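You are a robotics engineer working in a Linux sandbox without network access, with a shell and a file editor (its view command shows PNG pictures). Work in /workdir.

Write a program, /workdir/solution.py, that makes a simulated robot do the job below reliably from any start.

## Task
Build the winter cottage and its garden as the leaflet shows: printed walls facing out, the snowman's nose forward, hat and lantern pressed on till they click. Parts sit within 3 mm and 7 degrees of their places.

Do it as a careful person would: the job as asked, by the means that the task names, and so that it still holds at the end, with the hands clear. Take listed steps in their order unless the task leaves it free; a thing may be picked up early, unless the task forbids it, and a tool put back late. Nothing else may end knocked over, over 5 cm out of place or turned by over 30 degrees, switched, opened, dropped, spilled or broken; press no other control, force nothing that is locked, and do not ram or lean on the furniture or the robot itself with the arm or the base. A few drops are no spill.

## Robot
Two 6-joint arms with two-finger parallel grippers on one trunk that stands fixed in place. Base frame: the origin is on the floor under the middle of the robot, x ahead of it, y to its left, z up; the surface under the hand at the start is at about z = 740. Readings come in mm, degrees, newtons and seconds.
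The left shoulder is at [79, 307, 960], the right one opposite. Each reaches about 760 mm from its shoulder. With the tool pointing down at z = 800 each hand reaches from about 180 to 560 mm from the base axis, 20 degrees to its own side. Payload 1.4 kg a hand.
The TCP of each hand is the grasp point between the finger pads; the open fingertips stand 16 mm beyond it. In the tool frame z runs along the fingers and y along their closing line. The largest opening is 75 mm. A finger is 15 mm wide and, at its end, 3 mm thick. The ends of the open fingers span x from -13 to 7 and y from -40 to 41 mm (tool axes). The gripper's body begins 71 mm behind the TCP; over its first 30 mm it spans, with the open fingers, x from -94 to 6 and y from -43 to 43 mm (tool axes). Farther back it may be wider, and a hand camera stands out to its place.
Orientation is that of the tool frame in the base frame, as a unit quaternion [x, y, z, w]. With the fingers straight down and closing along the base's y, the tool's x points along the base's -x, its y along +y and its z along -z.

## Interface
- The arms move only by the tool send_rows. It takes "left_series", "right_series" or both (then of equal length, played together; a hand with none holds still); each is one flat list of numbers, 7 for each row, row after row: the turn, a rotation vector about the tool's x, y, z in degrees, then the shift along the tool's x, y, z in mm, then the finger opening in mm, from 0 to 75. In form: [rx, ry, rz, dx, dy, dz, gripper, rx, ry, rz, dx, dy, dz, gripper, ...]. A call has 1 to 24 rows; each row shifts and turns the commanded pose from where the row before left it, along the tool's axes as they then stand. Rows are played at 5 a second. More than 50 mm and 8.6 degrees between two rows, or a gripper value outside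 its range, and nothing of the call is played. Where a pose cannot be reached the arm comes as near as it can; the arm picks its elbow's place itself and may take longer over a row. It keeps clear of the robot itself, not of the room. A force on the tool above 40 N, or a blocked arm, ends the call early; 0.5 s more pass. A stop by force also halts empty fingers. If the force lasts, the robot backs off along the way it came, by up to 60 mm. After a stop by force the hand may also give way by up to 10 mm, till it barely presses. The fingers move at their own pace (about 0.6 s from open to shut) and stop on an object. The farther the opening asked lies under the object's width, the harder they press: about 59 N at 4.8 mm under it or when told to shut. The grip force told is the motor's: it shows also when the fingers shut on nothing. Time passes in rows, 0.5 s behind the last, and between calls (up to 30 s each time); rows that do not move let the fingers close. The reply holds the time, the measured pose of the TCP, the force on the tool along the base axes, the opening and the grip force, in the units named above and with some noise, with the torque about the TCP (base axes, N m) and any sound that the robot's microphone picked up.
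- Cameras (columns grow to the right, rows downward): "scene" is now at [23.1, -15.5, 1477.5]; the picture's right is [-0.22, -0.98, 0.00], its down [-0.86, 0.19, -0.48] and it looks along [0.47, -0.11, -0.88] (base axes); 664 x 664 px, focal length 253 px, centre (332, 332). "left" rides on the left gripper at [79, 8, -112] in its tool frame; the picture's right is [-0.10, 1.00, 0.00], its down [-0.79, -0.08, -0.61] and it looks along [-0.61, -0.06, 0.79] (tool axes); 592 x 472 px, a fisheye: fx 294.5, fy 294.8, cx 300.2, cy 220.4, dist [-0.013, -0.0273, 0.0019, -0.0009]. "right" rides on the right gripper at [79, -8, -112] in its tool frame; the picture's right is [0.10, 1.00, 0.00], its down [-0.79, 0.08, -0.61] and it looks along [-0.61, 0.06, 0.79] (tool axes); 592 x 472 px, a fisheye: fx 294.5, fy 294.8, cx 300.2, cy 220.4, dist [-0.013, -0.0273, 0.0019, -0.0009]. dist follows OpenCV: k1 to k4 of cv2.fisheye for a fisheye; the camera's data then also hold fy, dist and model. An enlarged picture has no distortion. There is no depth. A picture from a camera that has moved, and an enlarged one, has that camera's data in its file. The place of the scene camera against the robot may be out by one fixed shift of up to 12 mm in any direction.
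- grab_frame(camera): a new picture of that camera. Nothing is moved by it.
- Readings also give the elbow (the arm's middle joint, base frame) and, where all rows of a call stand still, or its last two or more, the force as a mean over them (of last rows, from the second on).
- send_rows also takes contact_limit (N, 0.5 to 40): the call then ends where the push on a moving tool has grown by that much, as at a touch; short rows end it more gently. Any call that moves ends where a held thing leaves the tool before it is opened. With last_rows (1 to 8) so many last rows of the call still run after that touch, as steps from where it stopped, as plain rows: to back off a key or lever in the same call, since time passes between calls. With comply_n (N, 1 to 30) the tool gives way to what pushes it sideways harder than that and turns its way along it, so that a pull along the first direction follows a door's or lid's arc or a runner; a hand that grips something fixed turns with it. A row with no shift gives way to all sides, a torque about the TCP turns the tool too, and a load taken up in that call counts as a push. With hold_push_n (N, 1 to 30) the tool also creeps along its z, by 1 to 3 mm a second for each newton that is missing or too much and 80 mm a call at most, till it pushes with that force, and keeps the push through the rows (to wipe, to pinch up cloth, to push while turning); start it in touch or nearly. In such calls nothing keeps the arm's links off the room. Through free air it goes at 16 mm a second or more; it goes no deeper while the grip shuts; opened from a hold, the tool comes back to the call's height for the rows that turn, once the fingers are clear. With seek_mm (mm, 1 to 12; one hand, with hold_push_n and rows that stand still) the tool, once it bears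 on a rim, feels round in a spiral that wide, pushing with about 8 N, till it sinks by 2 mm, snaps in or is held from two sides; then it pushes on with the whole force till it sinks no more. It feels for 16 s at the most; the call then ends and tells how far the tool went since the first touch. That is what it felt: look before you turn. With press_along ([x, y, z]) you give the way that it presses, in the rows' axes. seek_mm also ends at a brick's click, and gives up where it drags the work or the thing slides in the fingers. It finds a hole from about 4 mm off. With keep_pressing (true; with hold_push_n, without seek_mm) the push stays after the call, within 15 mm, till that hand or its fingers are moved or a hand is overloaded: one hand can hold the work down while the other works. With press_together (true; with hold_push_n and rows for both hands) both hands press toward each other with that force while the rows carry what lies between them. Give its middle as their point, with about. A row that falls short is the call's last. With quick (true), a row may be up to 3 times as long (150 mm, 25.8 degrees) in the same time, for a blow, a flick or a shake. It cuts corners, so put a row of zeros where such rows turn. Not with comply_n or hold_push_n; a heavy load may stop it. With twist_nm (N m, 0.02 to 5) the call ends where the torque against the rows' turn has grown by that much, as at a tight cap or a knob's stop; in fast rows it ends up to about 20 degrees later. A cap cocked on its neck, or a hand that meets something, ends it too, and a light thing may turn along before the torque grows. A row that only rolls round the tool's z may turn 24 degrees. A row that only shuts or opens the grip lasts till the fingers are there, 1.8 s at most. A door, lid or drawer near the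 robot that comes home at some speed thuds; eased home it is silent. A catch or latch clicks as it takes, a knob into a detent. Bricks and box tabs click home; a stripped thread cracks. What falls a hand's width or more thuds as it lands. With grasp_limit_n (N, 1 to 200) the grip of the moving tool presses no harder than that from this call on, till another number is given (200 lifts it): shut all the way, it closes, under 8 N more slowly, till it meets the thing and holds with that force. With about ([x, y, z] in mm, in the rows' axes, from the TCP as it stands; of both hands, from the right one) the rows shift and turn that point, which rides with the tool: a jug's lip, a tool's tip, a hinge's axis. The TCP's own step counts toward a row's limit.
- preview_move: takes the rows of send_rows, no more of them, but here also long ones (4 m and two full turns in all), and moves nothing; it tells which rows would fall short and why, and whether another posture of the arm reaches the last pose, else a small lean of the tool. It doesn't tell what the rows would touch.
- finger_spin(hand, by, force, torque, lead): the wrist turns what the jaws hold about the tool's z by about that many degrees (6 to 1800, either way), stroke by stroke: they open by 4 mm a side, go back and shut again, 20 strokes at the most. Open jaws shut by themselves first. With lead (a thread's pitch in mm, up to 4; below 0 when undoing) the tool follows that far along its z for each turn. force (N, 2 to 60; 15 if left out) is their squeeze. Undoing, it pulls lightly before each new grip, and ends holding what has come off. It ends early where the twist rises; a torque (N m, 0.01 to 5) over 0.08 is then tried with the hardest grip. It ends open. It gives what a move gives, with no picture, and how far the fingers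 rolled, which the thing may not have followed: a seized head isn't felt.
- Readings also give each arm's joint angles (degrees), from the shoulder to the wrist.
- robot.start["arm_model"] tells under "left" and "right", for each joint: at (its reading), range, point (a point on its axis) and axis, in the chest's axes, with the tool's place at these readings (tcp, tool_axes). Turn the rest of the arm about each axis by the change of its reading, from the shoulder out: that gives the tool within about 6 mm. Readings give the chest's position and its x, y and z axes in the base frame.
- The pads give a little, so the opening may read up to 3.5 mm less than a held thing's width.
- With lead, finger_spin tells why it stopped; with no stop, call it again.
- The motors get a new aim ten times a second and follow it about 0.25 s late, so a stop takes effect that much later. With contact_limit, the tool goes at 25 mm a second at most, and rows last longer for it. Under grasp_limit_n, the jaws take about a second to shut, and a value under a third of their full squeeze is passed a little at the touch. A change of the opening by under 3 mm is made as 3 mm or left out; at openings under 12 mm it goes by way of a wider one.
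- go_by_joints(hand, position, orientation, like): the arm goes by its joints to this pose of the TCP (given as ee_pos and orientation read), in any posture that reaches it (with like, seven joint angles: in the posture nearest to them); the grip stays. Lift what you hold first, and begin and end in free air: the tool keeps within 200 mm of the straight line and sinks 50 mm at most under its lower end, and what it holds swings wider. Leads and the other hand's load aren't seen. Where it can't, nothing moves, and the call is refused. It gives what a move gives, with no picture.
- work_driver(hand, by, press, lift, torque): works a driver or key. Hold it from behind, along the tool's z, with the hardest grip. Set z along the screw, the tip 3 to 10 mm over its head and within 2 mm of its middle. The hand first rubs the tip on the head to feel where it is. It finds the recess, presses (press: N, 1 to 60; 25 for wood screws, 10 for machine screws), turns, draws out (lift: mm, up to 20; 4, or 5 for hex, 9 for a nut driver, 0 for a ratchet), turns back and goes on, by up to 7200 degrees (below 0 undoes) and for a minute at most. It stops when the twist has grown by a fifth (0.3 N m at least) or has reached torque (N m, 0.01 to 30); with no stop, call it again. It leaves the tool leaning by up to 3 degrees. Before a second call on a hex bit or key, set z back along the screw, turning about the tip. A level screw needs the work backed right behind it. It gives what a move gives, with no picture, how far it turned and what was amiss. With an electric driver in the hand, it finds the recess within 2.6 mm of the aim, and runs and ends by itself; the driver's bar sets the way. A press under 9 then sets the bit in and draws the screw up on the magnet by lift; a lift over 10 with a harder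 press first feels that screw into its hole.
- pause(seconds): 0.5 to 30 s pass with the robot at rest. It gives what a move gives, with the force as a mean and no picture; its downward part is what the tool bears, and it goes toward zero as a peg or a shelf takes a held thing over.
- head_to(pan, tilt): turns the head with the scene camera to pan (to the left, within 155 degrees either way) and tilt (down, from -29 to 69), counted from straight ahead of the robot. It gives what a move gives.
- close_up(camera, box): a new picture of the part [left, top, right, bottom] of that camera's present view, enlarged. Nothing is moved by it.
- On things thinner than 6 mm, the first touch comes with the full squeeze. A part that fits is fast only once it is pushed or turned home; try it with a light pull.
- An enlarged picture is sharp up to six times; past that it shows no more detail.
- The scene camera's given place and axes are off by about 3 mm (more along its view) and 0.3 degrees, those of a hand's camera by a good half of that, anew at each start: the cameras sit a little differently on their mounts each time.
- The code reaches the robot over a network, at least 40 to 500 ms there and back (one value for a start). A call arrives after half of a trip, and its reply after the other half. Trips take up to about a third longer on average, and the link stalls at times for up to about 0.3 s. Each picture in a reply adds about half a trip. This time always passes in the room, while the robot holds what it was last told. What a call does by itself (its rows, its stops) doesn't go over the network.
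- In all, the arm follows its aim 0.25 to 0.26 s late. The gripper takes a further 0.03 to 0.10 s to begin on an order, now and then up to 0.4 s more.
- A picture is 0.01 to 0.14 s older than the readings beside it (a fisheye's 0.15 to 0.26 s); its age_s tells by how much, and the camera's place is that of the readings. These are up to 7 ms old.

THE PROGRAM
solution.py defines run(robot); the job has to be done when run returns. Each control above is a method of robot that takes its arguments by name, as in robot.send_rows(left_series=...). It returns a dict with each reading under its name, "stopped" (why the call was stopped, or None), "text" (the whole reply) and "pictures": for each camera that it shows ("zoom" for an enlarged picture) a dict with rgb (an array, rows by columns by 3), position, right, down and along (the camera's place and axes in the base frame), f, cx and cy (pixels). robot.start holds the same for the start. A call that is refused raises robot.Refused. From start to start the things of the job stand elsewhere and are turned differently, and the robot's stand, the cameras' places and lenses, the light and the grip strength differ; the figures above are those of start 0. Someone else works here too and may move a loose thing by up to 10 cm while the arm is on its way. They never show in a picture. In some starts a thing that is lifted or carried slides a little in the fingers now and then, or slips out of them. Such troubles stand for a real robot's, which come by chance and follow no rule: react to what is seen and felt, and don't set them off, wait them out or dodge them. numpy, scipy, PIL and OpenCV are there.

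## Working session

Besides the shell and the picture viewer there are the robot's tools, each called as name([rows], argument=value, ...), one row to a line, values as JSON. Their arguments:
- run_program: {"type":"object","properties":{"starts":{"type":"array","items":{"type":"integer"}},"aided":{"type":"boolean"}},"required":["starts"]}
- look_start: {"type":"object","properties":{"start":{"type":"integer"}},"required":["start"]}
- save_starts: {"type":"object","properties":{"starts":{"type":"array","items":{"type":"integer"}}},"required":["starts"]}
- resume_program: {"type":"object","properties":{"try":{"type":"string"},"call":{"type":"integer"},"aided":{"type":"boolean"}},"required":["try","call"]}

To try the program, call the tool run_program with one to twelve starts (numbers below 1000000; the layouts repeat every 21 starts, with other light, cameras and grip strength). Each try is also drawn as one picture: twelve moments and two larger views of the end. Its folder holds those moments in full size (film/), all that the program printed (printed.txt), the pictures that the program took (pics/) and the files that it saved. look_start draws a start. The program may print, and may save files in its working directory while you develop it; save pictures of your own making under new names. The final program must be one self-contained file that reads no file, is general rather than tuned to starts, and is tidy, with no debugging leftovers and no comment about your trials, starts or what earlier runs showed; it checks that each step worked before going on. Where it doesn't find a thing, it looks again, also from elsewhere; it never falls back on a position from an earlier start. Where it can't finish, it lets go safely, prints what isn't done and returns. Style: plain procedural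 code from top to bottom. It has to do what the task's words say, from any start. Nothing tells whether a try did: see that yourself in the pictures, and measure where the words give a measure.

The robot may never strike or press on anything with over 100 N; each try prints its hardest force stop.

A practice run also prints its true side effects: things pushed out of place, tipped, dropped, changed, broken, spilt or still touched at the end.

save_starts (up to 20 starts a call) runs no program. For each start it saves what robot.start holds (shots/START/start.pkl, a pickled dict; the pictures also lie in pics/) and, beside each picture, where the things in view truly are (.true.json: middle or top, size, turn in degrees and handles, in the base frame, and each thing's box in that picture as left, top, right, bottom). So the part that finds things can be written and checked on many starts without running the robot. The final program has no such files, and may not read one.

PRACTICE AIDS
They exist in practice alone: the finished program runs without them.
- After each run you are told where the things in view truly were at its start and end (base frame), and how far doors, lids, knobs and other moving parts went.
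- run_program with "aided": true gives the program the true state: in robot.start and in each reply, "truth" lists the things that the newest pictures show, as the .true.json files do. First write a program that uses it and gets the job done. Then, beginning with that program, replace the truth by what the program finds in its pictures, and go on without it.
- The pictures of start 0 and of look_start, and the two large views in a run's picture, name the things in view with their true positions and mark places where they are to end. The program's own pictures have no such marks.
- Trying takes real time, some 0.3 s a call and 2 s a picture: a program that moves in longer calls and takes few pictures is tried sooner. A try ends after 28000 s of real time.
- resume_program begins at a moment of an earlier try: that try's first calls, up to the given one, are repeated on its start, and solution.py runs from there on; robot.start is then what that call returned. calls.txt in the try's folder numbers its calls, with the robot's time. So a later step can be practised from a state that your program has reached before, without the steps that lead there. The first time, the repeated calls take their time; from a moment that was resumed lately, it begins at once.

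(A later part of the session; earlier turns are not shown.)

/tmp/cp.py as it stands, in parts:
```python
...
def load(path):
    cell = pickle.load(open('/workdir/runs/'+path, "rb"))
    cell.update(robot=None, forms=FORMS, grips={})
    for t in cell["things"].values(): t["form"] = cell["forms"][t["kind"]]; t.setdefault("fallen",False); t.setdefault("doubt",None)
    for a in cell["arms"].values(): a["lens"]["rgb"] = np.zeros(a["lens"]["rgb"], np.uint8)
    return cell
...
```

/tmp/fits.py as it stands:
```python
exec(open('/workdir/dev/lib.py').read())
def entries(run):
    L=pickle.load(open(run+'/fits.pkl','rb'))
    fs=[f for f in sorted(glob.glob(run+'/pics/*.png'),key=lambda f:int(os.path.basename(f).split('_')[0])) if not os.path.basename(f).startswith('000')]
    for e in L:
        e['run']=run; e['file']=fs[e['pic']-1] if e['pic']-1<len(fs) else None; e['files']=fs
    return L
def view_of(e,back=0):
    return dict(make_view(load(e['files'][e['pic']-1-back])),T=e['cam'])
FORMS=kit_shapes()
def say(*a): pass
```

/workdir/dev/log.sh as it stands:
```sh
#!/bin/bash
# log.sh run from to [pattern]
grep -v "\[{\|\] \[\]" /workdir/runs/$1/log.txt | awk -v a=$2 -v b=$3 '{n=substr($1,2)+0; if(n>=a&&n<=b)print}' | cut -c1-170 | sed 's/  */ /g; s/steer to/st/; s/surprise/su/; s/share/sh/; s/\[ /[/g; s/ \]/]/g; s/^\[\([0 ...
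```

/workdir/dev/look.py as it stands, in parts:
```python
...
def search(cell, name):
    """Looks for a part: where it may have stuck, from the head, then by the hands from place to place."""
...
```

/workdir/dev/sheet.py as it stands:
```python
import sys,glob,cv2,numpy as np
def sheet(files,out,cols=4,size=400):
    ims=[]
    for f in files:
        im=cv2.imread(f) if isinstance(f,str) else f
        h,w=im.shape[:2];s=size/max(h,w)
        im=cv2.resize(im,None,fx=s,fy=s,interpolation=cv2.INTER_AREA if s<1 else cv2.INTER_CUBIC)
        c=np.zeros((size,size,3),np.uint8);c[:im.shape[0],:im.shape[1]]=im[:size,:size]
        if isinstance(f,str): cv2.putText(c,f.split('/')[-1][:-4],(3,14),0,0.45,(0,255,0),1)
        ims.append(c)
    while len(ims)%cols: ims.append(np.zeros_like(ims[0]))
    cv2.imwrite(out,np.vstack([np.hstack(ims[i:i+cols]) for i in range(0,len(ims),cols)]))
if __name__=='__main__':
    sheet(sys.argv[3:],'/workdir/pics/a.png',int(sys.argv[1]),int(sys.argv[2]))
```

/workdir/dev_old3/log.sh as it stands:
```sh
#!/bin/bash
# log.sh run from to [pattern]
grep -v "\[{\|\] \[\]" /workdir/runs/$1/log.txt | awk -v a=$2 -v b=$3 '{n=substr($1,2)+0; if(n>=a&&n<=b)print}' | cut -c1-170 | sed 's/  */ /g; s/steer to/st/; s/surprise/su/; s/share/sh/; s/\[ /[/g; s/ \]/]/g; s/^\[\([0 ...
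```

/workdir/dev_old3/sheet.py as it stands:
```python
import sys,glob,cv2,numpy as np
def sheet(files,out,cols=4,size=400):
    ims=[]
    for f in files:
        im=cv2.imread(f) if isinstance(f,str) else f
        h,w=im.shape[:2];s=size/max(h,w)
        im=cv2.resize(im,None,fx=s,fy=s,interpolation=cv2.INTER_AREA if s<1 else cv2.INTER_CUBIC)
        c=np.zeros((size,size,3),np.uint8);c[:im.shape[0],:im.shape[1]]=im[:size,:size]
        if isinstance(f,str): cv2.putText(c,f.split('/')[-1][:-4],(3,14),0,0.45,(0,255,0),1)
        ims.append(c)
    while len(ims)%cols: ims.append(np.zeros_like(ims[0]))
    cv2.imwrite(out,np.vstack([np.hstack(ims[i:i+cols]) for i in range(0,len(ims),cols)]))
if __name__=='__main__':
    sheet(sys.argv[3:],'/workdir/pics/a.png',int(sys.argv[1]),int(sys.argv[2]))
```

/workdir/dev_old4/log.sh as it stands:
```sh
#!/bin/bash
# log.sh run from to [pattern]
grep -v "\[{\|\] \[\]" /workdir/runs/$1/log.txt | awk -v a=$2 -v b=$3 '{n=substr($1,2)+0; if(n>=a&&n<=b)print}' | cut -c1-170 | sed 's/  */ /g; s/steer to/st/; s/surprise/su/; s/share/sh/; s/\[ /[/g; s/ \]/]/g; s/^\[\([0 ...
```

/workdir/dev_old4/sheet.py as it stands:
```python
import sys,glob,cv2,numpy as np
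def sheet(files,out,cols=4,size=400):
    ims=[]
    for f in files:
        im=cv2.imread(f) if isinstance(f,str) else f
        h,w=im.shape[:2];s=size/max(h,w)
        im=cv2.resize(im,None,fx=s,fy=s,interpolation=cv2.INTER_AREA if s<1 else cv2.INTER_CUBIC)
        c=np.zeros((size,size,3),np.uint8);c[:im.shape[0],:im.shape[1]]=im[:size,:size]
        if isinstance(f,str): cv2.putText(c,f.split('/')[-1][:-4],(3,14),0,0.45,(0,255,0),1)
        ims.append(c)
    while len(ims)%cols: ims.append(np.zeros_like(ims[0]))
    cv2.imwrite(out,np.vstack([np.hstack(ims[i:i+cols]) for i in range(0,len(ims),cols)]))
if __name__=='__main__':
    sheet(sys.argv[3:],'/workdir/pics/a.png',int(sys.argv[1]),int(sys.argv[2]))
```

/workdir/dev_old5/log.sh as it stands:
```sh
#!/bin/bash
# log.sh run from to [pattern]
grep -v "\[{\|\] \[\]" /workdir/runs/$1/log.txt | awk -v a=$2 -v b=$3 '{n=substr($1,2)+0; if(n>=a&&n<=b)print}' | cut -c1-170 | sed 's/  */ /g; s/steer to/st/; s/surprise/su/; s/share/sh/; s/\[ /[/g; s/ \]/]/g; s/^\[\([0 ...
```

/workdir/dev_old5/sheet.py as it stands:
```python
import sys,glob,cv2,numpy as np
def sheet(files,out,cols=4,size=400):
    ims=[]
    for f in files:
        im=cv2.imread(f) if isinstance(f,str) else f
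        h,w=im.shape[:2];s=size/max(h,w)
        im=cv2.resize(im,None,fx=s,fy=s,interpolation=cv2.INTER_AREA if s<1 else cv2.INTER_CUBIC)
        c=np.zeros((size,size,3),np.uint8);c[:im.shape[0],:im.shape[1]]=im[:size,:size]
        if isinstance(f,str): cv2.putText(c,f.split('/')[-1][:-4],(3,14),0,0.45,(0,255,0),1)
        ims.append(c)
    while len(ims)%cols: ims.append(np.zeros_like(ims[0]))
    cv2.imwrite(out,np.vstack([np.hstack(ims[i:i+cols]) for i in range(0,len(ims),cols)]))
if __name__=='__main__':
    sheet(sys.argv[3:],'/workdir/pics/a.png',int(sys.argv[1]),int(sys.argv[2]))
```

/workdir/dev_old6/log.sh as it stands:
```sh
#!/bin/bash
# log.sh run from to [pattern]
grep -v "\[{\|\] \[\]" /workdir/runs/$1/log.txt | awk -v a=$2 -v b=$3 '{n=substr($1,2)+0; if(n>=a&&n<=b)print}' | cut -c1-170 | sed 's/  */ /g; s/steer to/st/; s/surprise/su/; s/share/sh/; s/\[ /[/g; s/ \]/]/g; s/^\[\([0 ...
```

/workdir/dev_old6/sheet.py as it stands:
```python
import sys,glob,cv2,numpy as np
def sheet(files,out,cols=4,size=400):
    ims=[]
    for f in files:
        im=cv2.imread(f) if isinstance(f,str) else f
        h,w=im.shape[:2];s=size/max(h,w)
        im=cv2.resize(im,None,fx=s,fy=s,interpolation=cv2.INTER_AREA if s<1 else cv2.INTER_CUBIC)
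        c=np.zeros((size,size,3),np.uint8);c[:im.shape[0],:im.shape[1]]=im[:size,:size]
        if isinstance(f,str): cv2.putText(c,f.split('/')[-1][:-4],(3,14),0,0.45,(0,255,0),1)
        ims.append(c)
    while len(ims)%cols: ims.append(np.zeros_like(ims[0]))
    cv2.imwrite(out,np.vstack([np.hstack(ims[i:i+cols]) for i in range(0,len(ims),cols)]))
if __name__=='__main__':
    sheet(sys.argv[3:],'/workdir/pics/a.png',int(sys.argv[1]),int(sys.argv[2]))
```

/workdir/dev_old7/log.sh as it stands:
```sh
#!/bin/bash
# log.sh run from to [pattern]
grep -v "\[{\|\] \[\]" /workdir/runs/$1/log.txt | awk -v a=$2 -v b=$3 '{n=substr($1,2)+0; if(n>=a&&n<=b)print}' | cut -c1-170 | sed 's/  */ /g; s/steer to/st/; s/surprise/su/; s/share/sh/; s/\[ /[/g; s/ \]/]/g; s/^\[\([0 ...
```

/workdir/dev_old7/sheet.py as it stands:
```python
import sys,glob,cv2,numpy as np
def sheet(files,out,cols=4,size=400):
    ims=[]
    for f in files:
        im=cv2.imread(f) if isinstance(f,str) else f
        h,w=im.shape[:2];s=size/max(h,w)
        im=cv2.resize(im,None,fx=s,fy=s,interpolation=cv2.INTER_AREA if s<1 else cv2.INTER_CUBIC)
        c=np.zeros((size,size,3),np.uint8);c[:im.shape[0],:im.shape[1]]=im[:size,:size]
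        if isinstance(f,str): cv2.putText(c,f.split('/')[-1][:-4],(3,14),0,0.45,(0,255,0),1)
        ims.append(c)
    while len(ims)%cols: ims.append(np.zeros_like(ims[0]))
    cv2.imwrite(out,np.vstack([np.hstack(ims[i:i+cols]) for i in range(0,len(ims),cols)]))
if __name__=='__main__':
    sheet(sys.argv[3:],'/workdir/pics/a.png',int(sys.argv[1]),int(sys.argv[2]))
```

```bash
cd /workdir; ls runs/031_start105/ | grep fit_01[5-9]; ls runs/031_start105/film; sed -n '176,200p' runs/031_start105/calls.txt | cut -c1-200; python3 dev/sheet.py 3 520 runs/031_start105/fit_0185_window_gable.jpg runs/031_start105/fit_0196_base.jpg runs/031_start105/film/03* runs/031_start105/film/04* runs/031_start100/fit_0414_gold_tree.jpg runs/031_start100/fit_0425_gold_tree.jpg
```

```text
fit_0157_window_gable.jpg
fit_0167_base.jpg
fit_0167_held_window_gable.jpg
fit_0185_window_gable.jpg
fit_0196_base.jpg
00_0s.png
01_89s.png
02_158s.png
03_322s.png
04_594s.png
05_816s.png
06_1123s.png
07_1382s.png
08_1742s.png
09_2141s.png
10_2374s.png
11_2735s.png
176 376.3 s send_rows
177 377.2 s send_rows
178 378.3 s send_rows
179 381.3 s send_rows
180 385.2 s send_rows
181 388.9 s send_rows
182 392.8 s send_rows
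183 396.3 s send_rows
184 396.4 s grab_frame
185 396.5 s close_up
186 400.0 s send_rows
187 401.6 s send_rows
188 403.3 s send_rows
189 405.7 s send_rows
190 406.5 s go_by_joints
191 408.5 s send_rows
192 409.3 s go_by_joints
193 414.0 s send_rows
194 418.3 s send_rows
195 418.4 s grab_frame
196 418.4 s close_up
197 423.7 s send_rows
198 427.6 s send_rows
199 427.7 s grab_frame
200 427.8 s close_up
```

View /workdir/pics/a.png

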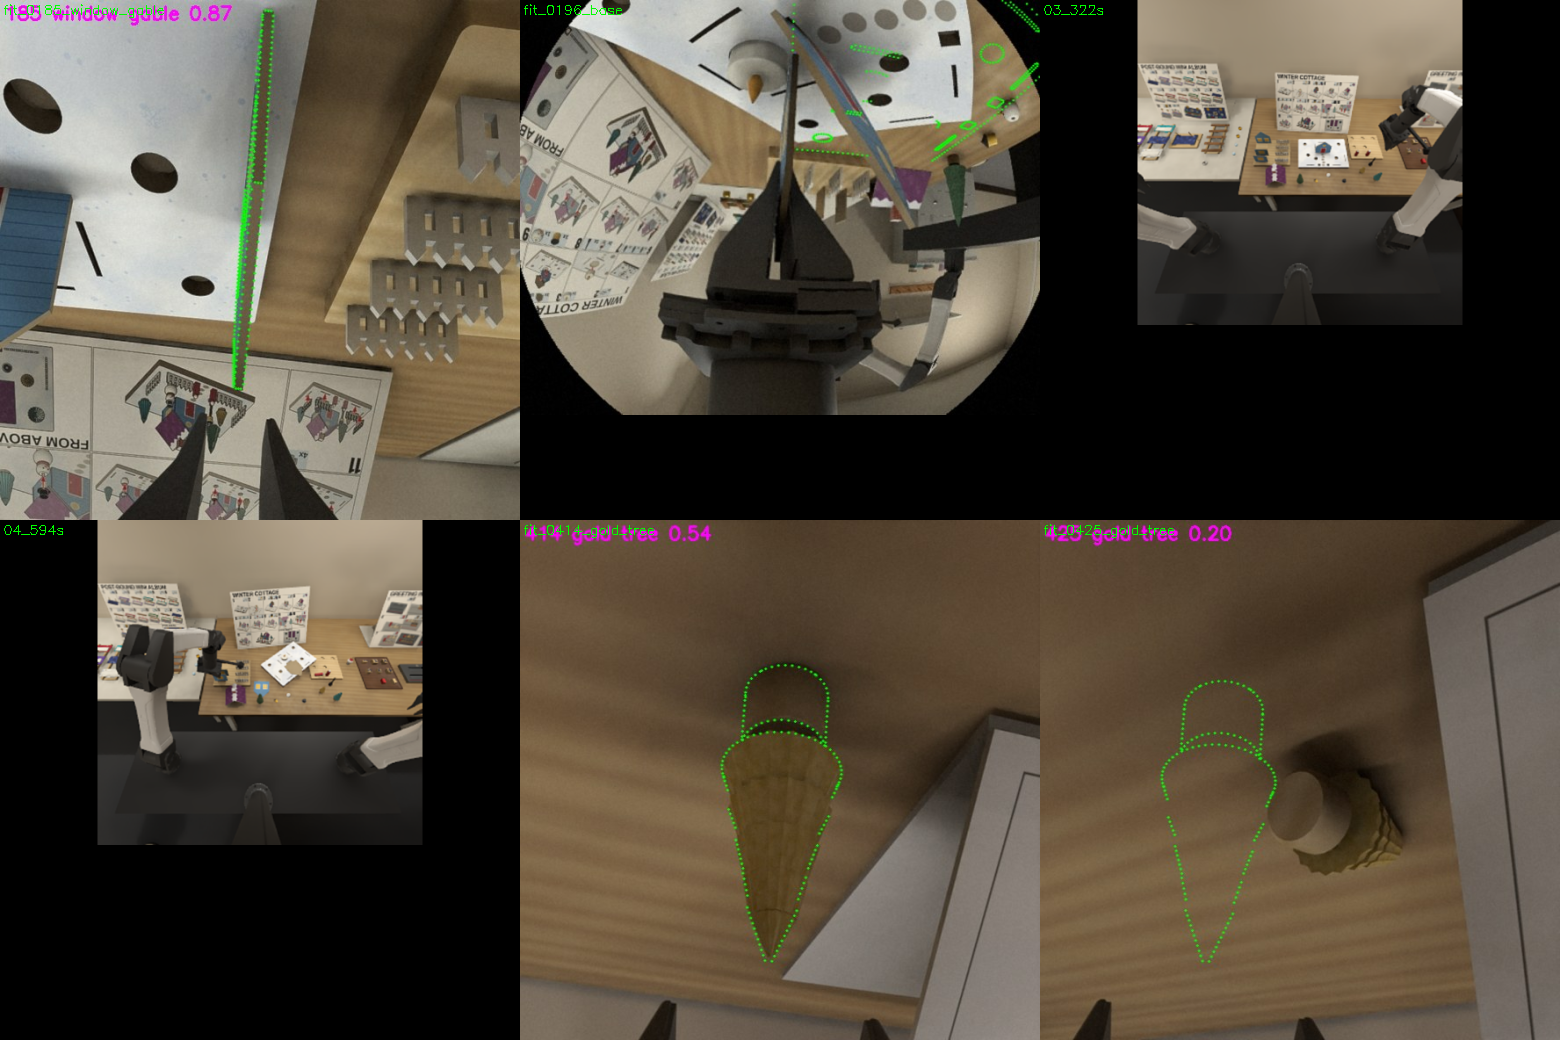

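```bash
cd /workdir; for f in runs/0{28,29,30,31}_start*/log.txt; do grep -B7 "MISSED" $f | grep "plan\|gripped\|MISSED\|STOPPED\|fit [a-z]* tree\|inch" | cut -c1-150 | sed "s|^|$(basename $(dirname $f)) |"; done | tail -60; echo; grep -h "DRAG\|dragged" runs/0{29,30,31}_start*/log.txt | cut -c1-100; grep -n "def hand_shape" -A32 dev/shapes.py
```

```text
029_start38 [532 927s] MISSED teal tree
030_start26 [116 240s] inch 16.15 [11.5 -7.8  8.1 -0.7 -1.6 -0.1]
030_start26 [116 240s] MISSED window gable
030_start26 [129 265s] inch 60.37 [26.2 -3.3 54.2 -0.6 -4.2 -0. ]
030_start26 [129 265s] MISSED window gable
030_start38 [54 123s] inch 2.65 [-2.2  0.3 -1.5  0.1  0.3  0.1]
030_start38 [55 125s] inch 3.76 [ 2.4  0.5  2.9  0.1 -0.4 -0. ] asked [ 0.   -0.47  0.    0.    0.   -0.16] got [-0.05 -1.02 -0.02 -0.11  0.03 -0.31]
030_start38 [56 126s] inch 4.49 [-3.1  0.2 -3.2  0.1  0.4 -0.1] asked [ 0.    0.69  0.    0.   -0.19  0.  ] got [-0.03  1.58  0.01 -0.1  -0.36  0.01]
030_start38 [56 126s] MISSED tea light
030_start39 [287 604s] fit green tree         share 0.61 n 179 col 0.83 surprise 0.4 d [ 0.  -0.1 -0. ] [ 0.  -0.1 -0. ] sd [0.1  0.31 0.29]
030_start39 [287 604s] fit green tree         share 0.61 n 179 col 0.83 surprise 0.4 d [ 0.  -0.1 -0. ] [ 0.  -0.1 -0. ] sd [0.1  0.31 0.29]
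030_start39 [288 609s] inch 2.92 [-0.6  1.9  2.2 -0.  -0.1  0.1]
030_start39 [289 611s] inch 4.21 [-1.1  2.  -3.5 -0.  -0.   0.2] asked [ 0.    0.34  0.   -0.71  0.    0.1 ] got [ 0.    0.47  0.43 -0.86 -0.1   0.2 ]
030_start39 [290 612s] inch 4.10 [-1.3  0.7 -3.8 -0.1 -0.2  0. ] asked [ 0.   -0.32  0.   -0.28  0.   -0.3 ] got [ 0.12  0.02  0.14 -0.46  0.09 -0.3 ]
030_start39 [290 612s] MISSED green tree
030_start45 [311 610s] fit teal tree          share 0.46 n 123 col 0.79 surprise 4.6 d [0.  3.8 0.1] [-3.2 -0.   0.2] sd [0.21 0.05 0.35]
030_start45 [311 610s] fit teal tree          share 0.82 n 129 col 0.85 surprise 1.0 d [2.7 4.9 1.4] [-6.8  4.6 -0. ] sd [0.34 0.04 0.51]
030_start45 [312 614s] inch 1.80 [ 0.5 -0.   1.7 -0.  -0.1 -0.2]
030_start45 [313 615s] inch 1.30 [ 0.1  0.5  1.2 -0.  -0.  -0.3] asked [0.   0.23 0.   0.   0.   0.14] got [ 0.05  0.1  -0.03  0.06 -0.02  0.3 ]
030_start45 [314 617s] gripped teal tree 20.9 18.4
030_start45 [315 618s] MISSED teal tree
030_start48 [859 1565s] inch 6.81 [-0.4  1.8 -6.6  0.1  0.2 -0. ]
030_start48 [863 1570s] inch 6.33 [-2.   0.9 -5.9 -0.1  0.2 -0.1] asked [ 0.   -1.12  0.    0.54 -0.42  0.  ] got [ 0.04 -0.44  0.51 -0.23 -0.43 -0.1 ]
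030_start48 [867 1575s] inch 7.88 [-1.3  2.1 -7.5 -0.2 -0.   0.4] asked [ 0.   -0.96  0.    0.    0.14  0.9 ] got [-0.23 -0.14  0.64 -1.05  0.01  0.71]
030_start48 [867 1575s] MISSED green tree
030_start56 [160 387s] inch 3.74 [ 0.4  1.   3.6  0.1 -0.2  0.1]
030_start56 [161 390s] inch 2.08 [ 0.2  0.5 -2.  -0.1  0.   0.2] asked [ 0.    0.43  0.    0.    0.23 -0.24] got [ 0.08  0.86 -0.32  0.    0.21 -0.1 ]
030_start56 [162 391s] inch 5.01 [-2.5 -0.4 -4.3 -0.2  0.3 -0.5] asked [ 0.   -0.24  0.    0.    0.2   1.04] got [-0.09 -0.06  0.63 -0.29  0.    1.4 ]
030_start56 [162 391s] MISSED door gable
031_start100 [411 785s] plan gold tree right goal 6.3 [ 2. 59. 72.  4. 85. -5.]
031_start100 [414 790s] fit gold tree          share 0.53 n 156 col 0.73 surprise 1.3 d [-3.5 -0.6  0.5] [ 0. -0.  0.] sd [0.4  0.11 0.29]
031_start100 [414 790s] fit gold tree          share 0.54 n 156 col 0.73 surprise 1.2 d [-2.9 -1.4  0.6] [ 0. -0. -0.] sd [0.39 0.11 0.29]
031_start100 [415 794s] inch 1.20 [-0.   0.8  0.9 -0.  -0.  -0.1]
031_start100 [416 797s] STOPPED stopped in row 1 (right hand): the held thing left the tool; the commanded pose is now the measured one
031_start100 [418 800s] gripped gold tree 0.0 17.2
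031_start100 [419 801s] MISSED gold tree
031_start113 [367 818s] plan gold tree right goal 5.4 [-3. 48. 91.  1. 94.  5.]
031_start113 [370 823s] fit gold tree          share 0.60 n 155 col 0.71 surprise 1.4 d [-2.1  0.5  1.1] [ 0.  -0.1  0. ] sd [0.4  0.06 0.31]
031_start113 [370 823s] fit gold tree          share 0.61 n 155 col 0.70 surprise 1.3 d [-2.  -0.3  1. ] [ 0.  -0.1  0. ] sd [0.4  0.06 0.31]
031_start113 [371 828s] inch 0.93 [ 0.7  0.   0.6  0.  -0.  -0.1]
031_start113 [372 830s] gripped gold tree 19.0 20.7
031_start113 [373 831s] MISSED gold tree
031_start114 [402 803s] plan green tree right goal 3.5 [  5.  10. 149.  -8.  88.  -4.]
031_start114 [405 808s] fit green tree         share 0.64 n 173 col 0.89 surprise 0.9 d [-0.8  0.8 -0.3] [ 0.1 -0.1 -0. ] sd [0.28 0.08 0.25]
031_start114 [405 808s] fit green tree         share 0.63 n 173 col 0.89 surprise 0.9 d [-0.1 -0.  -0.3] [ 0.1 -0.2 -0. ] sd [0.27 0.07 0.25]
031_start114 [406 812s] inch 2.89 [ 0.1  1.1 -2.7  0.   0.1 -0. ]
031_start114 [407 814s] inch 2.63 [ 1.8  0.3  1.8 -0.2 -0.2  0. ] asked [ 0.   -0.74  0.    0.65  0.28 -0.2 ] got [ 0.17 -1.03  0.01  0.41  0.52 -0.21]
031_start114 [408 816s] inch 4.19 [-1.6 -0.  -3.9 -0.3  0.4  0. ] asked [0.   0.43 0.   0.   0.   0.  ] got [ 0.04  1.18 -0.07  0.02  0.07  0.01]
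031_start114 [408 816s] MISSED green tree
031_start114 [414 834s] fit green tree         share 0.51 n 185 col 0.85 surprise 0.5 d [ 0.1  1.5 -0.1] [-0.  0.  0.] sd [0.16 0.28 0.31]
031_start114 [414 834s] fit green tree         share 0.51 n 185 col 0.85 surprise 0.8 d [-1.2  2.1 -0.1] [-0.  0. -0.] sd [0.17 0.28 0.31]
031_start114 [415 838s] inch 1.82 [-1.3  1.3  0.3  0.  -0.   0. ]
031_start114 [416 840s] inch 3.82 [-1.7 -0.1 -3.4  0.  -0.2 -0.2] asked [ 0.    0.15  0.   -0.56  0.   -0.57] got [ 0.12  0.61 -0.29 -0.39 -0.01 -0.4 ]
031_start114 [419 844s] inch 4.92 [-1.3  1.  -4.6  0.1 -0.2  0.1] asked [ 0.   -0.3   0.    0.    0.56  0.25] got [ 0.04  0.01  0.22 -0.09  0.52  0.3 ]
031_start114 [419 844s] MISSED green tree
031_start114 [786 1467s] plan fence 4 left goal 3.3 [ 14.  69.  42.  63.  71. -72.]
031_start114 [792 1480s] inch 3.16 [ 0.2  0.9  3.   0.  -0.1  0.1]
031_start114 [793 1482s] inch 5.24 [-2.   0.2 -4.8 -0.1  0.2 -0.6] asked [ 0.    0.35  0.    0.   -0.36 -1.18] got [ 0.    0.87  0.12 -0.12 -0.49 -1.3 ]
031_start114 [794 1483s] inch 5.23 [-2.5  0.2 -4.6  0.   0.2 -0.3] asked [ 0.   -0.58  0.    0.    0.14  0.31] got [ 0.12 -0.15  0.21 -0.16  0.38  0.61]
031_start114 [794 1483s] MISSED fence 4

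[87 201s] DRAG rack side wall 1 left [-40.25   0.06] 9.977464068675513
[98 224s] dragged [-0.99 -0.32] 0.1529989018833641
[127 278s] DRAG base door gable right [-15.04   0.06] -0.015556462525056108
[140 324s] dragged [0.42 0.61] -0.026599137113705054
[99 242s] DRAG rack side wall 1 left [-15.71  -0.8 ] -0.16638491816676024
[111 268s] dragged [0.2  0.71] 0.908587978534848
[73 150s] DRAG rack side wall 1 left [-15.23  -0.92] -0.12546806089628468
[84 181s] dragged [-0.56  0.8 ] 0.9021433616816378
[71 156s] DRAG rack side wall 1 left [-28.   0.] 3.5794673229941995e-17
[84 202s] dragged [-1.47  1.06] 1.3669722010790353
[83 175s] DRAG rack side wall 1 left [-28.39  -1.94] -0.021677047632348703
[96 218s] dragged [1.78 0.69] 1.1985794366817213
[149 309s] DRAG base door gable right [-27.99   0.08] -0.017255666782366844
[163 350s] dragged [4.28 0.8 ] 0.12430402827635306
[72 159s] DRAG rack side wall 1 left [-40.   0.] -5.068891049016217e-17
[85 200s] dragged [0.43 0.75] 1.3700184395013868
[130 298s] DRAG base door gable right [-40.24   0.2 ] -0.014194216702641274
[141 322s] dragged [10.73  0.39] 0.17650444272458954
[141 322s] DRAG base door gable right [-10.73  -0.39] -0.17650444272458946
[152 342s] dragged [-3.04  0.69] 0.1767460637252085
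[93 233s] DRAG rack side wall 1 left [-39.94   1.12] -9.747728610750723
[105 257s] dragged [-0.92  1.4 ] 1.550727602624975
[165 380s] DRAG base door gable left [-39.85  -0.18] 10.001875405120954
[176 408s] dragged [ 2.55 -0.73] -1.4610126649269906
[104 260s] DRAG rack side wall 1 left [-39.47   0.23] 18.789545117672848
[115 286s] dragged [-4.05 -3.61] -1.4484585115611928
[154 360s] DRAG base door gable right [-40.22   0.17] -0.01783501763585239
[163 395s] DRAG base door gable right [-40.24   0.13] -0.015269379743047477
[175 422s] dragged [7.36 2.03] 0.5405078351421946
[175 422s] DRAG base door gable right [-7.36 -2.03] -0.5405078351421946
[186 448s] dragged [2.31 1.77] 0.3851700687172888
[79 181s] DRAG rack side wall 1 left [-28.13  -1.68] -0.1988210283332901
[92 220s] dragged [-0.42  1.74] 1.208780971592465
[121 280s] DRAG base door gable right [-27.88   0.1 ] -0.02845301611499443
[135 325s] dragged [5.42 1.03] 0.3516913053523266
[68 142s] DRAG rack side wall 1 left [-40.   0.] -9.962787211417068e-18
[81 182s] dragged [-0.34  0.58] 1.3786889052189866
[127 274s] DRAG base door gable right [-40.1    0.23] -0.0057158919021662894
[138 298s] dragged [10.62 -0.34] 0.203822935395803
[138 298s] DRAG base door gable right [-10.62   0.34] -0.203822935395803
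[149 317s] dragged [-0.53  0.6 ] -0.07464063431491742
[90 200s] DRAG rack side wall 1 left [-40.77  -0.29] 18.947091511746557
[102 223s] dragged [-5.18 -2.98] -1.8784867014217095
[143 313s] DRAG base door gable right [-28.03   0.04] -0.033190222505814715
[157 351s] dragged [5.07 1.25] 0.20312248739912078
[101 221s] DRAG base door gable right [-40.13   0.07] -0.01479025406808267
[114 258s] dragged [7.92 0.25] 0.24597137632765115
[114 258s] DRAG base door gable right [-7.92 -0.25] -0.245971376327651
[124 276s] dragged [2.14 0.63] 0.38250952957098483
[96 203s] DRAG rack side wall 1 left [-27.79  -0.62] -0.21096512700753023
[107 225s] dragged [-0.8   1.56] 1.0672301453283475
175:def hand_shape(hand, opening):
176-    y = 8 * SIDE[hand]
177-    pieces = finger_corners(-1, opening) + finger_corners(1, opening)
178-    pieces += [box(-94, 6, -43, 43, -88, -66), np.vstack([ring(30, z, 8, (-44, 0)) for z in (-145, -88)]),
179-               box(-20, 72, y - 8, y + 8, -128, -117)]
180-    return whole([solid(corners) for corners in pieces], [], [], None, [])
181-
182-
183-def building_steps():
184-    """The parts in the leaflet's order, each with what it sits on and its pose on that."""
185-    def slot(name):
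186-        x, y, angle = SLOTS[name]
187-        return "base", pose(turn("z", angle), (x, y, 0))
188-
189-    steps = {"tea light": ("base", pose(None, RECESS + (-RECESS_DEPTH,))),
190-             "door gable": slot("door"), "window gable": slot("back"),
191-             "side wall 1": slot("right"), "side wall 2": slot("left"), "roof": ("base", pose(None, RECESS + (49.1,)))}
192-    for name in ("green tree", "teal tree", "gold tree", "snowman body", "lamp post"):
193-        steps[name] = "base", pose(None, HOLES[name] + (-PEG_DEPTH,))
194-    for name, on, height in (("lantern", "lamp post", 64), ("snowman head", "snowman body", 39.5),
195-                             ("hat", "snowman body", 56.5)):
196-        steps[name] = on, pose(None, (0, 0, height))
197-    for k, place in enumerate(GATE):
198-        steps["gate post %d" % (k + 1)] = "base", pose(None, place + (-PEG_DEPTH,))
199-    for k, place in enumerate(("far right", "far left", "front right", "front left")):
200-        steps["fence %d" % (k + 1)] = slot(place)
201-    return steps
202-
203-
204-STEPS = building_steps()
```

```bash
cd /workdir; grep -n "tree" dev/shapes.py | head; grep -n "def tree_shape" -A22 dev/shapes.py; grep -n "^SLOTS\|^PEG\|^RACK\|^HOLES" -A2 dev/shapes.py
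```

```text
8:HOLES = {"green tree": (-94, 56), "teal tree": (94, 56), "gold tree": (-78, -16), "lamp post": (-38, -38),
112:def tree_shape(colour, radius, height):
152:        "green tree": tree_shape("green", 15.8, 97.4), "teal tree": tree_shape("teal", 14.4, 79.4),
153:        "gold tree": tree_shape("gold", 12.2, 61),
192:    for name in ("green tree", "teal tree", "gold tree", "snowman body", "lamp post"):
112:def tree_shape(colour, radius, height):
113-    levels = np.linspace(18.5, height - 12.7, 5)
114-    tiers = [[(low * radius, z0), (high * radius, z1)] for low, high, z0, z1
115-             in zip((1.05, 0.92, 0.73, 0.56), (0.83, 0.66, 0.54, 0.4), levels, levels[1:])]
116-    tiers.append([(5.5, levels[-1]), (0.5, height)])
117-    return turned_shape([(FOOT, ""), (tube(4, 13, 18.5), "")] + [(tier, colour) for tier in tiers],
118-                        FOOT[1:] + [tiers[0][0]], step=2.5)
119-
120-
121-def head_shape():
122-    nose = apply(pose(turn("x", 90), (0, 0, 8.3)), np.vstack([ring(2.2, 10.5, 8), ring(0.5, 17, 8)]))
123-    marks = [line_marks((2.1 * s, -11, 8.3), (0.5 * s, -17, 8.3), 0.5) for s in (-1, 1)]
124-    for s in (-1, 1):
125-        eye = pose(turn("z", 22.5 * s) @ turn("x", 71), (0, 0, 8.5))
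126-        rim = circle_marks(1.15, 10.9, bright=-1)
127-        marks.append(np.hstack([apply(eye, rim[:, :3]), rim[:, 3:] @ np.kron(np.eye(2), eye[:3, :3].T)]))
128-    form = turned_shape([], [(6.65, 17.1), (2.35, 17.1), (6.65, -0.1), (2.35, -0.1)], [(nose, "orange")], marks, 1.0,
129-                        [(10.75, 8.5, 0, 17)])
130-    paint(form, "", -3.5, 3.5, -3.5, 3.5, -1, 18)
131-    for x in (-4.2, 4.2):
132-        paint(form, "black", x - 0.7, x + 0.7, -12, -5, 11.4, 12.8)
133-    paint(form, "black", -1.6, 1.6, -1.6, 1.6, -1, 18)
134-    return form
5:SLOTS = {"door": (0, 0.5, 0), "back": (0, 69.5, 180), "left": (-38.5, 35, -90), "right": (38.5, 35, 90),
6-         "front left": (-68, -76, 0), "front right": (68, -76, 0),
7-         "far left": (-117, -34, -90), "far right": (117, -34, 90)}
8:HOLES = {"green tree": (-94, 56), "teal tree": (94, 56), "gold tree": (-78, -16), "lamp post": (-38, -38),
9-         "snowman body": (70, -34)}
10-GATE = [(-23, -76), (23, -76)]
--
12:RACK_SLOTS = [(x, y) for x in (-52, 52) for y in (-60, -20, 20, 60)]
13-HOLDER_HOLES = [(-60, 55), (0, 55), (60, 55), (-60, -5), (0, -5)]
14-HOLDER_POSTS = [(-60, -59), (0, -59)]
15:PEG_DEPTH, RECESS_DEPTH = 10.0, 4.0
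16-
17-
```

```bash
cd /workdir; grep -n "def finger_corners" -B3 -A12 dev/shapes.py; grep -n "^FOOT" dev/shapes.py; python3 - <<'EOF'
import re,glob,numpy as np
rows=[]
for f in sorted(glob.glob('/workdir/runs/0[23][0-9]_start*/log.txt')):
    if int(f.split('/')[-2][:3])<27: continue
    last=None; fit=None
    for l in open(f):
        m=re.search(r'plan (\w+ tree|snowman body) (\w+) (\w+) [\d.]+ \[(.*)\]',l)
        if m: last=(m.group(1),m.group(2),np.array(m.group(4).split(),float))
        m=re.search(r'fit (\w+ tree|snowman body) +share ([\d.]+).* d \[(.*?)\]',l)
        if m: fit=m.group(3)
        m=re.search(r'gripped (\w+ tree|snowman body) ([\d.]+)',l)
        if m and last and last[0]==m.group(1):
            q=last[2]; rows.append((m.group(1),round(180-90+ (90-q[1]-q[2]-q[3])),q[4],q[5],float(m.group(2)),f.split('/')[-2],fit))
            last=None
for name in ('gold tree','teal tree','green tree'):
    r=sorted([x for x in rows if x[0]==name],key=lambda x:x[1])
    print(name,' '.join('%d:%.1f'%(x[1],x[4]) for x in r))
EOF
```

```text
165-                                [(6.72, 0), (2.3, 0), (7.5, 13.2), (8.45, 13.2), (8.45, 14.5)], step=1.5)}
166-
167-
168:def finger_corners(sign, opening):
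169-    tip = [(16, -3, 3), (-4, -22, 6), (-30, -46, 13)]
170-    root = [(-30, -46, 13), (-52, -94, 23), (-70, -94, 23)]
171-    return [np.array([(x, sign * (opening / 2 + y), z) for z, back, thick in rows for x in (back, 7)
172-                      for y in (0, thick)], float) for rows in (tip, root)]
173-
174-
175-def hand_shape(hand, opening):
176-    y = 8 * SIDE[hand]
177-    pieces = finger_corners(-1, opening) + finger_corners(1, opening)
178-    pieces += [box(-94, 6, -43, 43, -88, -66), np.vstack([ring(30, z, 8, (-44, 0)) for z in (-145, -88)]),
179-               box(-20, 72, y - 8, y + 8, -128, -117)]
180-    return whole([solid(corners) for corners in pieces], [], [], None, [])
109:FOOT = [(8.3, 0), (9, 0.8), (9, 13)]
gold tree -14:21.1 -9:20.7 -8:19.5 -5:20.8 -4:20.1 0:20.3 0:20.8 5:21.2 6:18.4 9:22.1 9:21.4 10:21.7 10:19.6 10:20.5 10:20.3 10:20.7 10:20.1 10:20.9 10:19.4 14:19.8 15:22.1 15:20.6 16:20.2 24:21.6 24:20.7 24:20.5 25:19.6 25:20.3 25:20.6 25:20.9 30:21.3 30:22.3 33:21.4 34:19.8 35:19.8 36:20.9 38:21.4 39:22.5 40:22.7 40:21.5 40:20.0 40:20.0 40:19.0 45:0.0 46:21.2 52:21.4
teal tree -8:23.8 -8:24.1 2:21.1 5:23.4 6:23.3 6:20.9 9:21.8 9:22.6 9:23.0 9:22.1 10:24.0 10:22.6 10:22.8 10:22.7 11:22.8 12:22.9 14:24.0 14:23.2 15:23.9 15:23.5 15:23.2 15:23.6 15:23.1 15:22.6 15:23.2 15:23.1 15:23.8 16:23.2 16:23.5 19:22.6 19:21.6 20:24.9 20:23.2 20:21.9 20:22.6 20:24.4 20:23.5 20:22.9 20:23.2 20:23.2 20:23.2 20:22.9 20:24.1 24:22.1 24:23.7 24:22.7 25:23.5 25:23.9 25:22.0 27:20.5 28:0.6 30:23.5 30:22.8 30:23.1 33:23.7 40:22.7 40:22.8 40:23.5 41:23.2 44:23.7 44:23.2
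green tree -30:26.9 -30:25.0 -25:26.7 -15:26.4 0:25.1 4:26.2 5:25.5 5:26.1 8:26.9 11:25.8 13:26.6 17:25.9 17:26.0 19:24.0 21:26.0 21:25.7 22:27.8 24:26.2 24:24.8 25:26.6 25:25.7 25:25.6 29:25.7 29:25.9 29:26.2 29:25.2 30:26.9 30:23.9 30:26.6 30:26.4 30:25.8 30:26.1 30:26.6 30:26.4 30:26.2 30:25.9 30:25.4 34:26.1 35:26.0 35:26.7 35:26.4 35:26.4 35:27.3 35:25.7 36:27.0 36:26.7 39:25.9 39:25.3 40:25.8 40:26.2 40:26.4 40:24.0 40:26.1 40:26.9 40:26.1 40:26.1 46:26.4
```

```bash
cd /workdir; cat /tmp/loose.py; python3 - <<'EOF'
import cv2, numpy as np, pickle, glob
log=pickle.load(open('/workdir/runs/031_start100/fits.pkl','rb'))
for e in log:
    if 411<e['n']<440: print(e['n'],e['tag'],e['pic'],e['T'][:3,3].round(1),e['cam'][:3,3].round(1),e['cam'][:3,2].round(2))
print([ (e['n'],e['T'][:3,3].round(1)) for e in log if e['tag']=='board base'][:3])
print(sorted(glob.glob('/workdir/runs/031_start100/pics/*'))[:6])
EOF
```

```text
exec(open('/tmp/fits.py').read())
import re
def cp(run,n):
    ns=[int(f.split('cp_')[1][:-4]) for f in glob.glob(run+'/cp_*.pkl')]
    k=max([m for m in ns if m<=n] or [min(ns)])
    cell=pickle.load(open(run+'/cp_%d.pkl'%k,'rb'))
    cell.update(robot=None,forms=FORMS,grips={})
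    for t in cell['things'].values(): t['form']=FORMS[t['kind']]; t.setdefault('fallen',False); t.setdefault('doubt',None)
    return cell
def cases(pattern='029_*'):
    out=[]
    for run in sorted(glob.glob('/workdir/runs/'+pattern)):
        vs={}
        for l in open(run+'/log.txt'):
            m=re.match(r'\[(\d+) \d+s\] vs (.*) true-mine \[(.*)\] tilt (\d+)/(\d+) yaw (-?\d+)/(-?\d+) foot,top \[(.*)\]',l)
            if m: vs.setdefault((int(m[1]),m[2]),[]).append((np.array(m[3].split(),float),int(m[4]),int(m[5]),int(m[6]),np.array(m[8].split(),float)))
        seen=set()
        for e in entries(run):
            key=(e['n'],e['tag'])
            if e['tag'] in LOOSE and key in vs and key not in seen and e['file'] and 'zoom' in e['file']:
                seen.add(key); d,tt,tm,yaw,ft=vs[key][0]
                form=FORMS[e['tag']]
                foot=apply(e['T'],form['corners'])[:,2].min()+ft[0]
                if tt<2 and abs(foot-740)<2 and np.linalg.norm(d[:2])<25:
                    c=apply(e['T'],form['centre'])+d
                    R=e['T'][:3,:3] if tm<3 else np.eye(3)
                    T=pose(turn('z',heading(e['T']) if tm<3 else 0),(0,0,740)); T[:2,3]=c[:2]-apply(T,form['centre'])[:2]
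                    out.append(dict(e,true=T,old=d))
    return out
def setup(e):
    cell=cp(e['run'],e['n']); name=e['tag']
    hand='left' if '_left' in e['files'][e['pic']-2] else 'right'
    wide,close=view_of(e,1),view_of(e)
    wide['wood']=close['wood']=cell['arms'][hand]['wood']
    hs=[(hand_shape(hand,GRIPS[name][2]+15),e['screens'][0][0],1.5),(PLATE,np.eye(4),5)]
    return cell,name,wide,close,hs
414 gold tree 117 [ 672.9 -263.4  740.5] [ 540.2 -295.1  850.5] [ 0.96  0.23 -0.13]
414 gold tree 117 [ 672.8 -263.4  740.6] [ 540.2 -295.1  850.5] [ 0.96  0.23 -0.13]
425 gold tree 119 [ 684.8 -247.7  740.8] [ 560.1 -181.1  852. ] [ 0.79 -0.59 -0.13]
425 gold tree 119 [ 672.1 -264.6  740.5] [ 560.1 -181.1  852. ] [ 0.79 -0.59 -0.13]
437 board holder 127 [ 504.5 -270.   750.9] [ 489.  -260.3  865.7] [ 0.95 -0.04 -0.3 ]
438 gold tree 128 [ 694.1 -257.5  756.2] [ 489.6 -258.9  866.8] [ 0.95 -0.04 -0.3 ]
438 gold tree 128 [ 693.9 -257.6  756.3] [ 489.6 -258.9  866.8] [ 0.95 -0.04 -0.3 ]
[(16, array([ 4.377e+02, -4.000e-01,  7.684e+02])), (19, array([448.3,  -4.9, 760.7])), (22, array([442.8,   2.1, 757.5]))]
['/workdir/runs/031_start100/pics/000_left.json', '/workdir/runs/031_start100/pics/000_left.png', '/workdir/runs/031_start100/pics/000_right.json', '/workdir/runs/031_start100/pics/000_right.png', '/workdir/runs/031_start100/pics/000_scene.json', '/workdir/runs/031_start100/pics/000_scene.png']
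```

```bash
cd /workdir; dev/log.sh 031_start114 278 402 | grep -v "inch \|fit base" | cut -c1-170; echo; dev/log.sh 031_start102 684 720 | grep -v "inch \|fit base" | cut -c1-170
```

```text
278 CHECKPOINT roof cpu 36 MB 228
279 ASTRAY left wanted [49.9 39.6 84.3 28.3 108. 32.3] off [-0.1 0.2 -1.7 0.9 -0.1 -0.3] 8.1
283 fit door gable sh 0.88 n 299 col 0.72 su 2.1 d [-2.7 -0.5 -0.1] [0.1 -3.6 -0.]
283 check door gable shift 2.7 angle 3.6 True
289 fit door gable sh 0.93 n 300 col 0.70 su 1.9 d [-2.8 -0.4 -0.] [0.1 -3.4 0.]
289 check door gable shift 2.8 angle 3.4 True
289 BAD door gable 2
289 ADJUST door gable right 2.0
292 fit door gable sh 0.96 n 167 col 0.00 su 0.6 d [-0.2 -0. 0.1] [-0. -0.1 -0.]
295 gripped door gable 2.2 34.1
296 st [0. 0. 1.5] off [-1.2 -0.1 1.2] [-6.7, -1.8, -0.4] 2.4
302 fit door gable sh 0.96 n 105 col 0.00 su 0.7 d [-0. 0.1 0.3] [-0. 0.1 0.2]
302 check door gable shift 0.3 angle 0.2 True
302 RESULT door gable True
305 fit window gable sh 0.34 n 276 col 0.00 su 0.6 d [-0.8 -0. 0.1] [0. -1.1 0.]
312 fit window gable sh 0.90 n 301 col 0.69 su 1.9 d [2.9 0.2 -0.1] [-0.1 3.7 -0.]
312 check window gable shift 2.9 angle 3.7 True
313 ASTRAY left wanted [47.7 44.5 70.4 38.5 108.1 -88.3] off [-0.2 0.4 0.4 0.1 -0.4 -0.3] 7.7
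317 fit window gable sh 0.60 n 203 col 0.00 su 3.4 d [3.7 -0.7 2.5] [0.6 4.5 -0.3]
317 check window gable shift 4.5 angle 4.5 True
317 BAD window gable 2
317 plan window gable left goal 9.9 [26. 66. 50. 29. 38. -43.]
320 fit window gable sh 0.73 n 256 col 0.00 su 2.5 d [-3.6 0.2 0.] [-0.1 -4.3 -0.]
323 gripped window gable 2.4 33.8
324 ASTRAY left wanted [28.4 54.1 68.4 14.9 41.9 -44.1] off [-0. 0.9 0.3 -0.9 -0.1 -0.1] 9.2
329 fit held window gable sh 0.75 n 244 col 0.00 su 0.7 d [0.3 0.1 -0.5] [0.2 0.1 0.1]
334 dip to [-2.5 2.2 11.5 4. 5.] off [-2.4 3.1 11.6]
334 touch 0.0 trim [0. -0. 0.]
335 st [0. 0. 4.] off [-1.9 1. 1.5] [-0.2, -0.9, 3.4] 2.4
336 st [-0.9 0.5 -2.] off [0.2 -0.3 0.4] [-1.6, 1.6, 7.0] 2.4
336 IN window gable attempt 0 high 0.4
341 fit window gable sh 0.90 n 248 col 0.00 su 0.7 d [0.2 0. -0.3] [-0. 0.1 0.1]
341 check window gable shift 0.4 angle 0.1 True
341 RESULT window gable True
341 plan roof left goal 5.1 [-4. 4. 147. 14. 52. -66.]
343 fit rack sh 0.77 n 930 su 0.6 d [-0.4 -1.2 -0.1] [-0. 0. -0.2]
344 fit roof sh 0.82 n 369 col 0.88 su 1.5 d [1.8 -4.2 -0.] [0.1 0. -0.2]
344 fit roof sh 0.82 n 369 col 0.88 su 0.4 d [0.2 -0.5 -0.1] [0.1 0. -0.2]
347 gripped roof 15.4 26.9
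352 fit held roof sh 0.87 n 321 col 0.00 su 1.4 d [-1.1 0. -0.6] [0.1 0.1 0.4]
353 ASTRAY left wanted [46.6 48. 61. 37. 118.7 38.] off [0.1 0.6 -0. -0. -0.2 0.] 6.0
355 ASTRAY left wanted [46.6 48. 61. 37. 118.7 38.] off [0. 0.5 0.4 -0.1 -0.1 -0.1] 7.6
358 ASTRAY left wanted [46.5 47.7 61.5 37.1 119. 40.1] off [0. 0.3 0.2 0.4 -0.1 0.3] 5.9
363 dip to [0 0 6 0 0] off [-1.7 1.9 1.4]
364 st [-1.7 1.9 0.] off [-3.4 0. 0.1] [2.1, -2.3, 0.0] 15.4
365 st [-1.7 0. -2.] off [-3.3 0.9 -1.9] [-5.2, 5.2, 2.3] 15.4
365 IN roof attempt 0 high -1.9
370 fit roof sh 0.82 n 369 col 0.91 su 1.1 d [-2.6 0.3 -0.3] [0. 0. -0.1]
370 check roof shift 2.6 angle 0.2 True
373 fit roof sh 0.84 n 369 col 0.87 su 1.0 d [-2.3 0.3 -0.3] [-0. 0.1 -0.1]
373 check roof shift 2.4 angle 0.2 True
373 BAD roof 2
373 plan roof right goal 2.3 [29. 41. 72. 45. 102. 26.]
379 fit roof sh 0.85 n 364 col 0.93 su 0.9 d [-0.4 -0.1 0.3] [0.1 -0.1 -0.]
381 gripped roof 15.4 27.8
385 fit held roof sh 0.91 n 309 col 0.00 su 1.1 d [0.2 0.5 0.3] [-0.3 -0. -0.]
394 dip to [0 0 6 0 0] off [-0.6 -1.2 2.8]
395 st [-0.6 -1.2 0.] off [-1.9 -0.3 0.6] [5.9, 4.8, 0.4] 15.4
396 st [-0.9 -0.2 -2.] off [-0.9 -0.7 -0.] [5.5, 3.7, 6.2] 15.4
396 IN roof attempt 0 high -0.0
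401 fit roof sh 0.84 n 363 col 0.93 su 0.6 d [-0.9 0.5 0.2] [0. 0. 0.]
401 check roof shift 1.1 angle 0.0 True
401 RESULT roof True
402 CHECKPOINT green tree cpu 44 MB 228
402 plan green tree right goal 3.5 [5. 10. 149. -8. 88. -4.]

684 CHECKPOINT review cpu 64 MB 227
688 fit roof sh 0.76 n 351 col 0.83 su 0.9 d [-2.3 0.4 -0.] [-0.3 -0.1 -0.2]
688 check roof shift 2.3 angle 0.4 True
691 fit roof sh 0.83 n 369 col 0.91 su 1.0 d [-2.4 0.3 -0.1] [-0. 0.1 -0.2]
691 check roof shift 2.4 angle 0.2 True
691 BAD roof 2
691 plan roof right goal 1.8 [29. 42. 69. 52. 101. 32.]
697 fit roof sh 0.83 n 372 col 0.92 su 0.9 d [0.2 -0.2 -0.3] [-0. 0.1 -0.]
701 gripped roof 15.5 25.8
705 fit held roof sh 0.91 n 301 col 0.00 su 1.0 d [0.1 0.3 -0.2] [0.4 -0.1 0.3]
714 dip to [0 0 6 0 0] off [-0.1 -1.7 2.7]
715 st [-0.1 -1.7 0.] off [-0.6 0.3 0.3] [6.1, 4.0, 0.5] 15.5
716 st [-0.3 0.1 -2.] off [-0.8 0.9 -1.4] [-0.7, -1.1, 3.0] 15.5
716 IN roof attempt 0 high -1.4
```

```bash
cd /workdir; dev/log.sh 031_start107 210 292 | grep -v "inch \|fit base" | cut -c1-130 | head -90
```

```text
210 CHECKPOINT side wall 2 cpu 25 MB 237
210 plan side wall 2 left goal 9.5 [8. 32. 105. 47. 110. 102.]
215 fit rack sh 0.81 n 617 su 0.5 d [-0.4 0.2 -0.3] [0. 0.1 -0.3]
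216 fit side wall 2 sh 0.91 n 225 col 0.00 su 0.9 d [-0.2 0.1 0.1] [-0.3 0. 0.1]
220 gripped side wall 2 2.0 59.7
223 ASTRAY left wanted [36.7 62. 33.2 73.3 100. 28.5] off [0.2 -1.9 2.5 -1.5 0.1 0.] 5.8
227 fit held side wall 2 sh 0.78 n 151 col 0.00 su 2.1 d [-1.3 0.7 -1.2] [0.1 -0.1 -0.2]
230 dip to [3. 0. 65. -6.] off [2.9 0.9 62.2]
231 st [0. 0. 47. -1.5] off [6.7 1. 59.6] [-1.5, 1.1, 1.9] 2.2
232 st [6.7 1. 70. -3.] off [7.2 1.4 64.2] [-5.1, 4.8, -2.1] 2.2
235 dip to [3. 0. 65. -6.] off [1.7 0.4 64.]
236 st [0. 0. 47. -1.5] off [6.4 2.8 59.] [-13.1, 10.0, 1.4] 2.2
237 st [6.4 2.8 70. -3.] off [7.2 2.4 71.2] [0.9, -1.5, -2.0] 2.2
239 dip to [4. 0. 65. -6.] off [3.6 1.4 61.3]
240 st [0. 0. 47. -1.5] off [0.9 -0.2 48.] [-1.5, 0.2, 0.7] 2.2
241 st [0 0 22] off [-1.4 0.4 21.2] [-11.4, 8.1, 0.1] 2.2
246 dip to [1.2 -2.2 10.8 -2. -5.] off [-0.9 -2.1 14.]
246 touch 3.2 trim [-1. -0.1 2.9]
248 dip to [1.2 -2.2 10.8 -2. -5.] off [1.2 -2. 11.9]
249 st [0. 0. 4.] off [-0.7 1.8 2.8] [2.0, -4.1, 0.7] 2.2
250 st [-0.3 0.9 -2.] off [-2.4 -0.1 2.5] [4.7, -4.2, 4.5] 2.2
251 st [0 0 -2 0 0] off [-2.1 0.3 2.8] [8.3, -6.1, 2.1] 2.2
252 st [-1.1 0.1 -2.] off [-1. 1.6 2.8] [2.1, -2.1, 3.3] 2.2
253 st [0 0 -2 0 0] off [-2.3 -0.6 2.6] [6.2, -3.5, 3.4] 2.2
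254 st [-2.3 -0.6 16.] off [0.8 -2.1 15.3] [-4.8, 4.8, -4.2] 2.2
257 fit held side wall 2 sh 0.78 n 88 col 0.00 su 1.2 d [-0.5 0.5 -0.7] [-0.1 -0.3 0.2]
257 fit held side wall 2 sh 0.67 n 77 col 0.00 su 2.2 d [-2. -0.6 -1.1] [-2.2 -5. -1.4]
260 dip to [-1.2 -2.2 10.8 2. -5.] off [0.1 -3.1 10.8]
260 touch -0.0 trim [-1. -0.1 2.9]
261 st [0. 0. 4.] off [10.2 1.2 11.9] [1.8, -0.9, 0.8] 2.2
262 st [10.2 1.2 16.] off [16.3 3.2 21.2] [-2.0, 0.3, 0.9] 2.2
265 fit held side wall 2 sh 0.73 n 140 col 0.00 su 0.9 d [-0.3 0.3 -0.5] [0.1 -0.5 0.]
265 fit held side wall 2 sh 0.59 n 137 col 0.00 su 1.6 d [-1. -0.2 0.6] [-1.2 -8.6 -0.7]
269 dip to [1.2 -2.2 10.8 -2. -5.] off [1.3 1.1 12.8]
269 touch 2.0 trim [-1.2 -0.1 3.7]
270 st [0. 0. 4.] off [1.8 2.5 11.6] [-6.4, 4.1, 3.7] 2.2
271 st [1.8 2.5 16.] off [2.4 2.3 13.5] [1.9, -2.5, -0.6] 2.2
274 fit held side wall 2 sh 0.77 n 128 col 0.00 su 1.3 d [-0.7 0.4 -0.8] [0.2 -0.6 0.1]
274 fit held side wall 2 sh 0.89 n 124 col 0.00 su 1.0 d [-0.2 0.3 -1.5] [-0.7 -6.6 0.7]
274 SLID True
279 dip to [-1.2 -2.2 10.8 2. -5.] off [2.5 -5.2 14.2]
279 touch 3.3 trim [-1.1 -0.1 2.9]
280 st [0. 0. 4.] off [11.3 -1.5 8.3] [6.6, -3.8, 3.1] 2.2
281 st [11.3 -1.5 16.] off [-5.1 6.4 20.7] [-7.2, 4.7, -1.4] 2.2
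281 GAVE UP side wall 2
282 ASTRAY left wanted [31.4 40.8 83.5 49.6 95.7 23.8] off [0.2 -2.4 2.5 4.2 0.2 -0.1] 28.1
286 fit held side wall 2 sh 0.88 n 151 col 0.00 su 2.2 d [-1.5 0.5 -1.4] [0. -0.8 -0.1]
286 SLID False
291 dip to [1.2 -2.2 10.8 -2. -5.] off [3.2 -2.8 13.7]
291 touch 2.9 trim [-0.9 -0.1 2.6]
```

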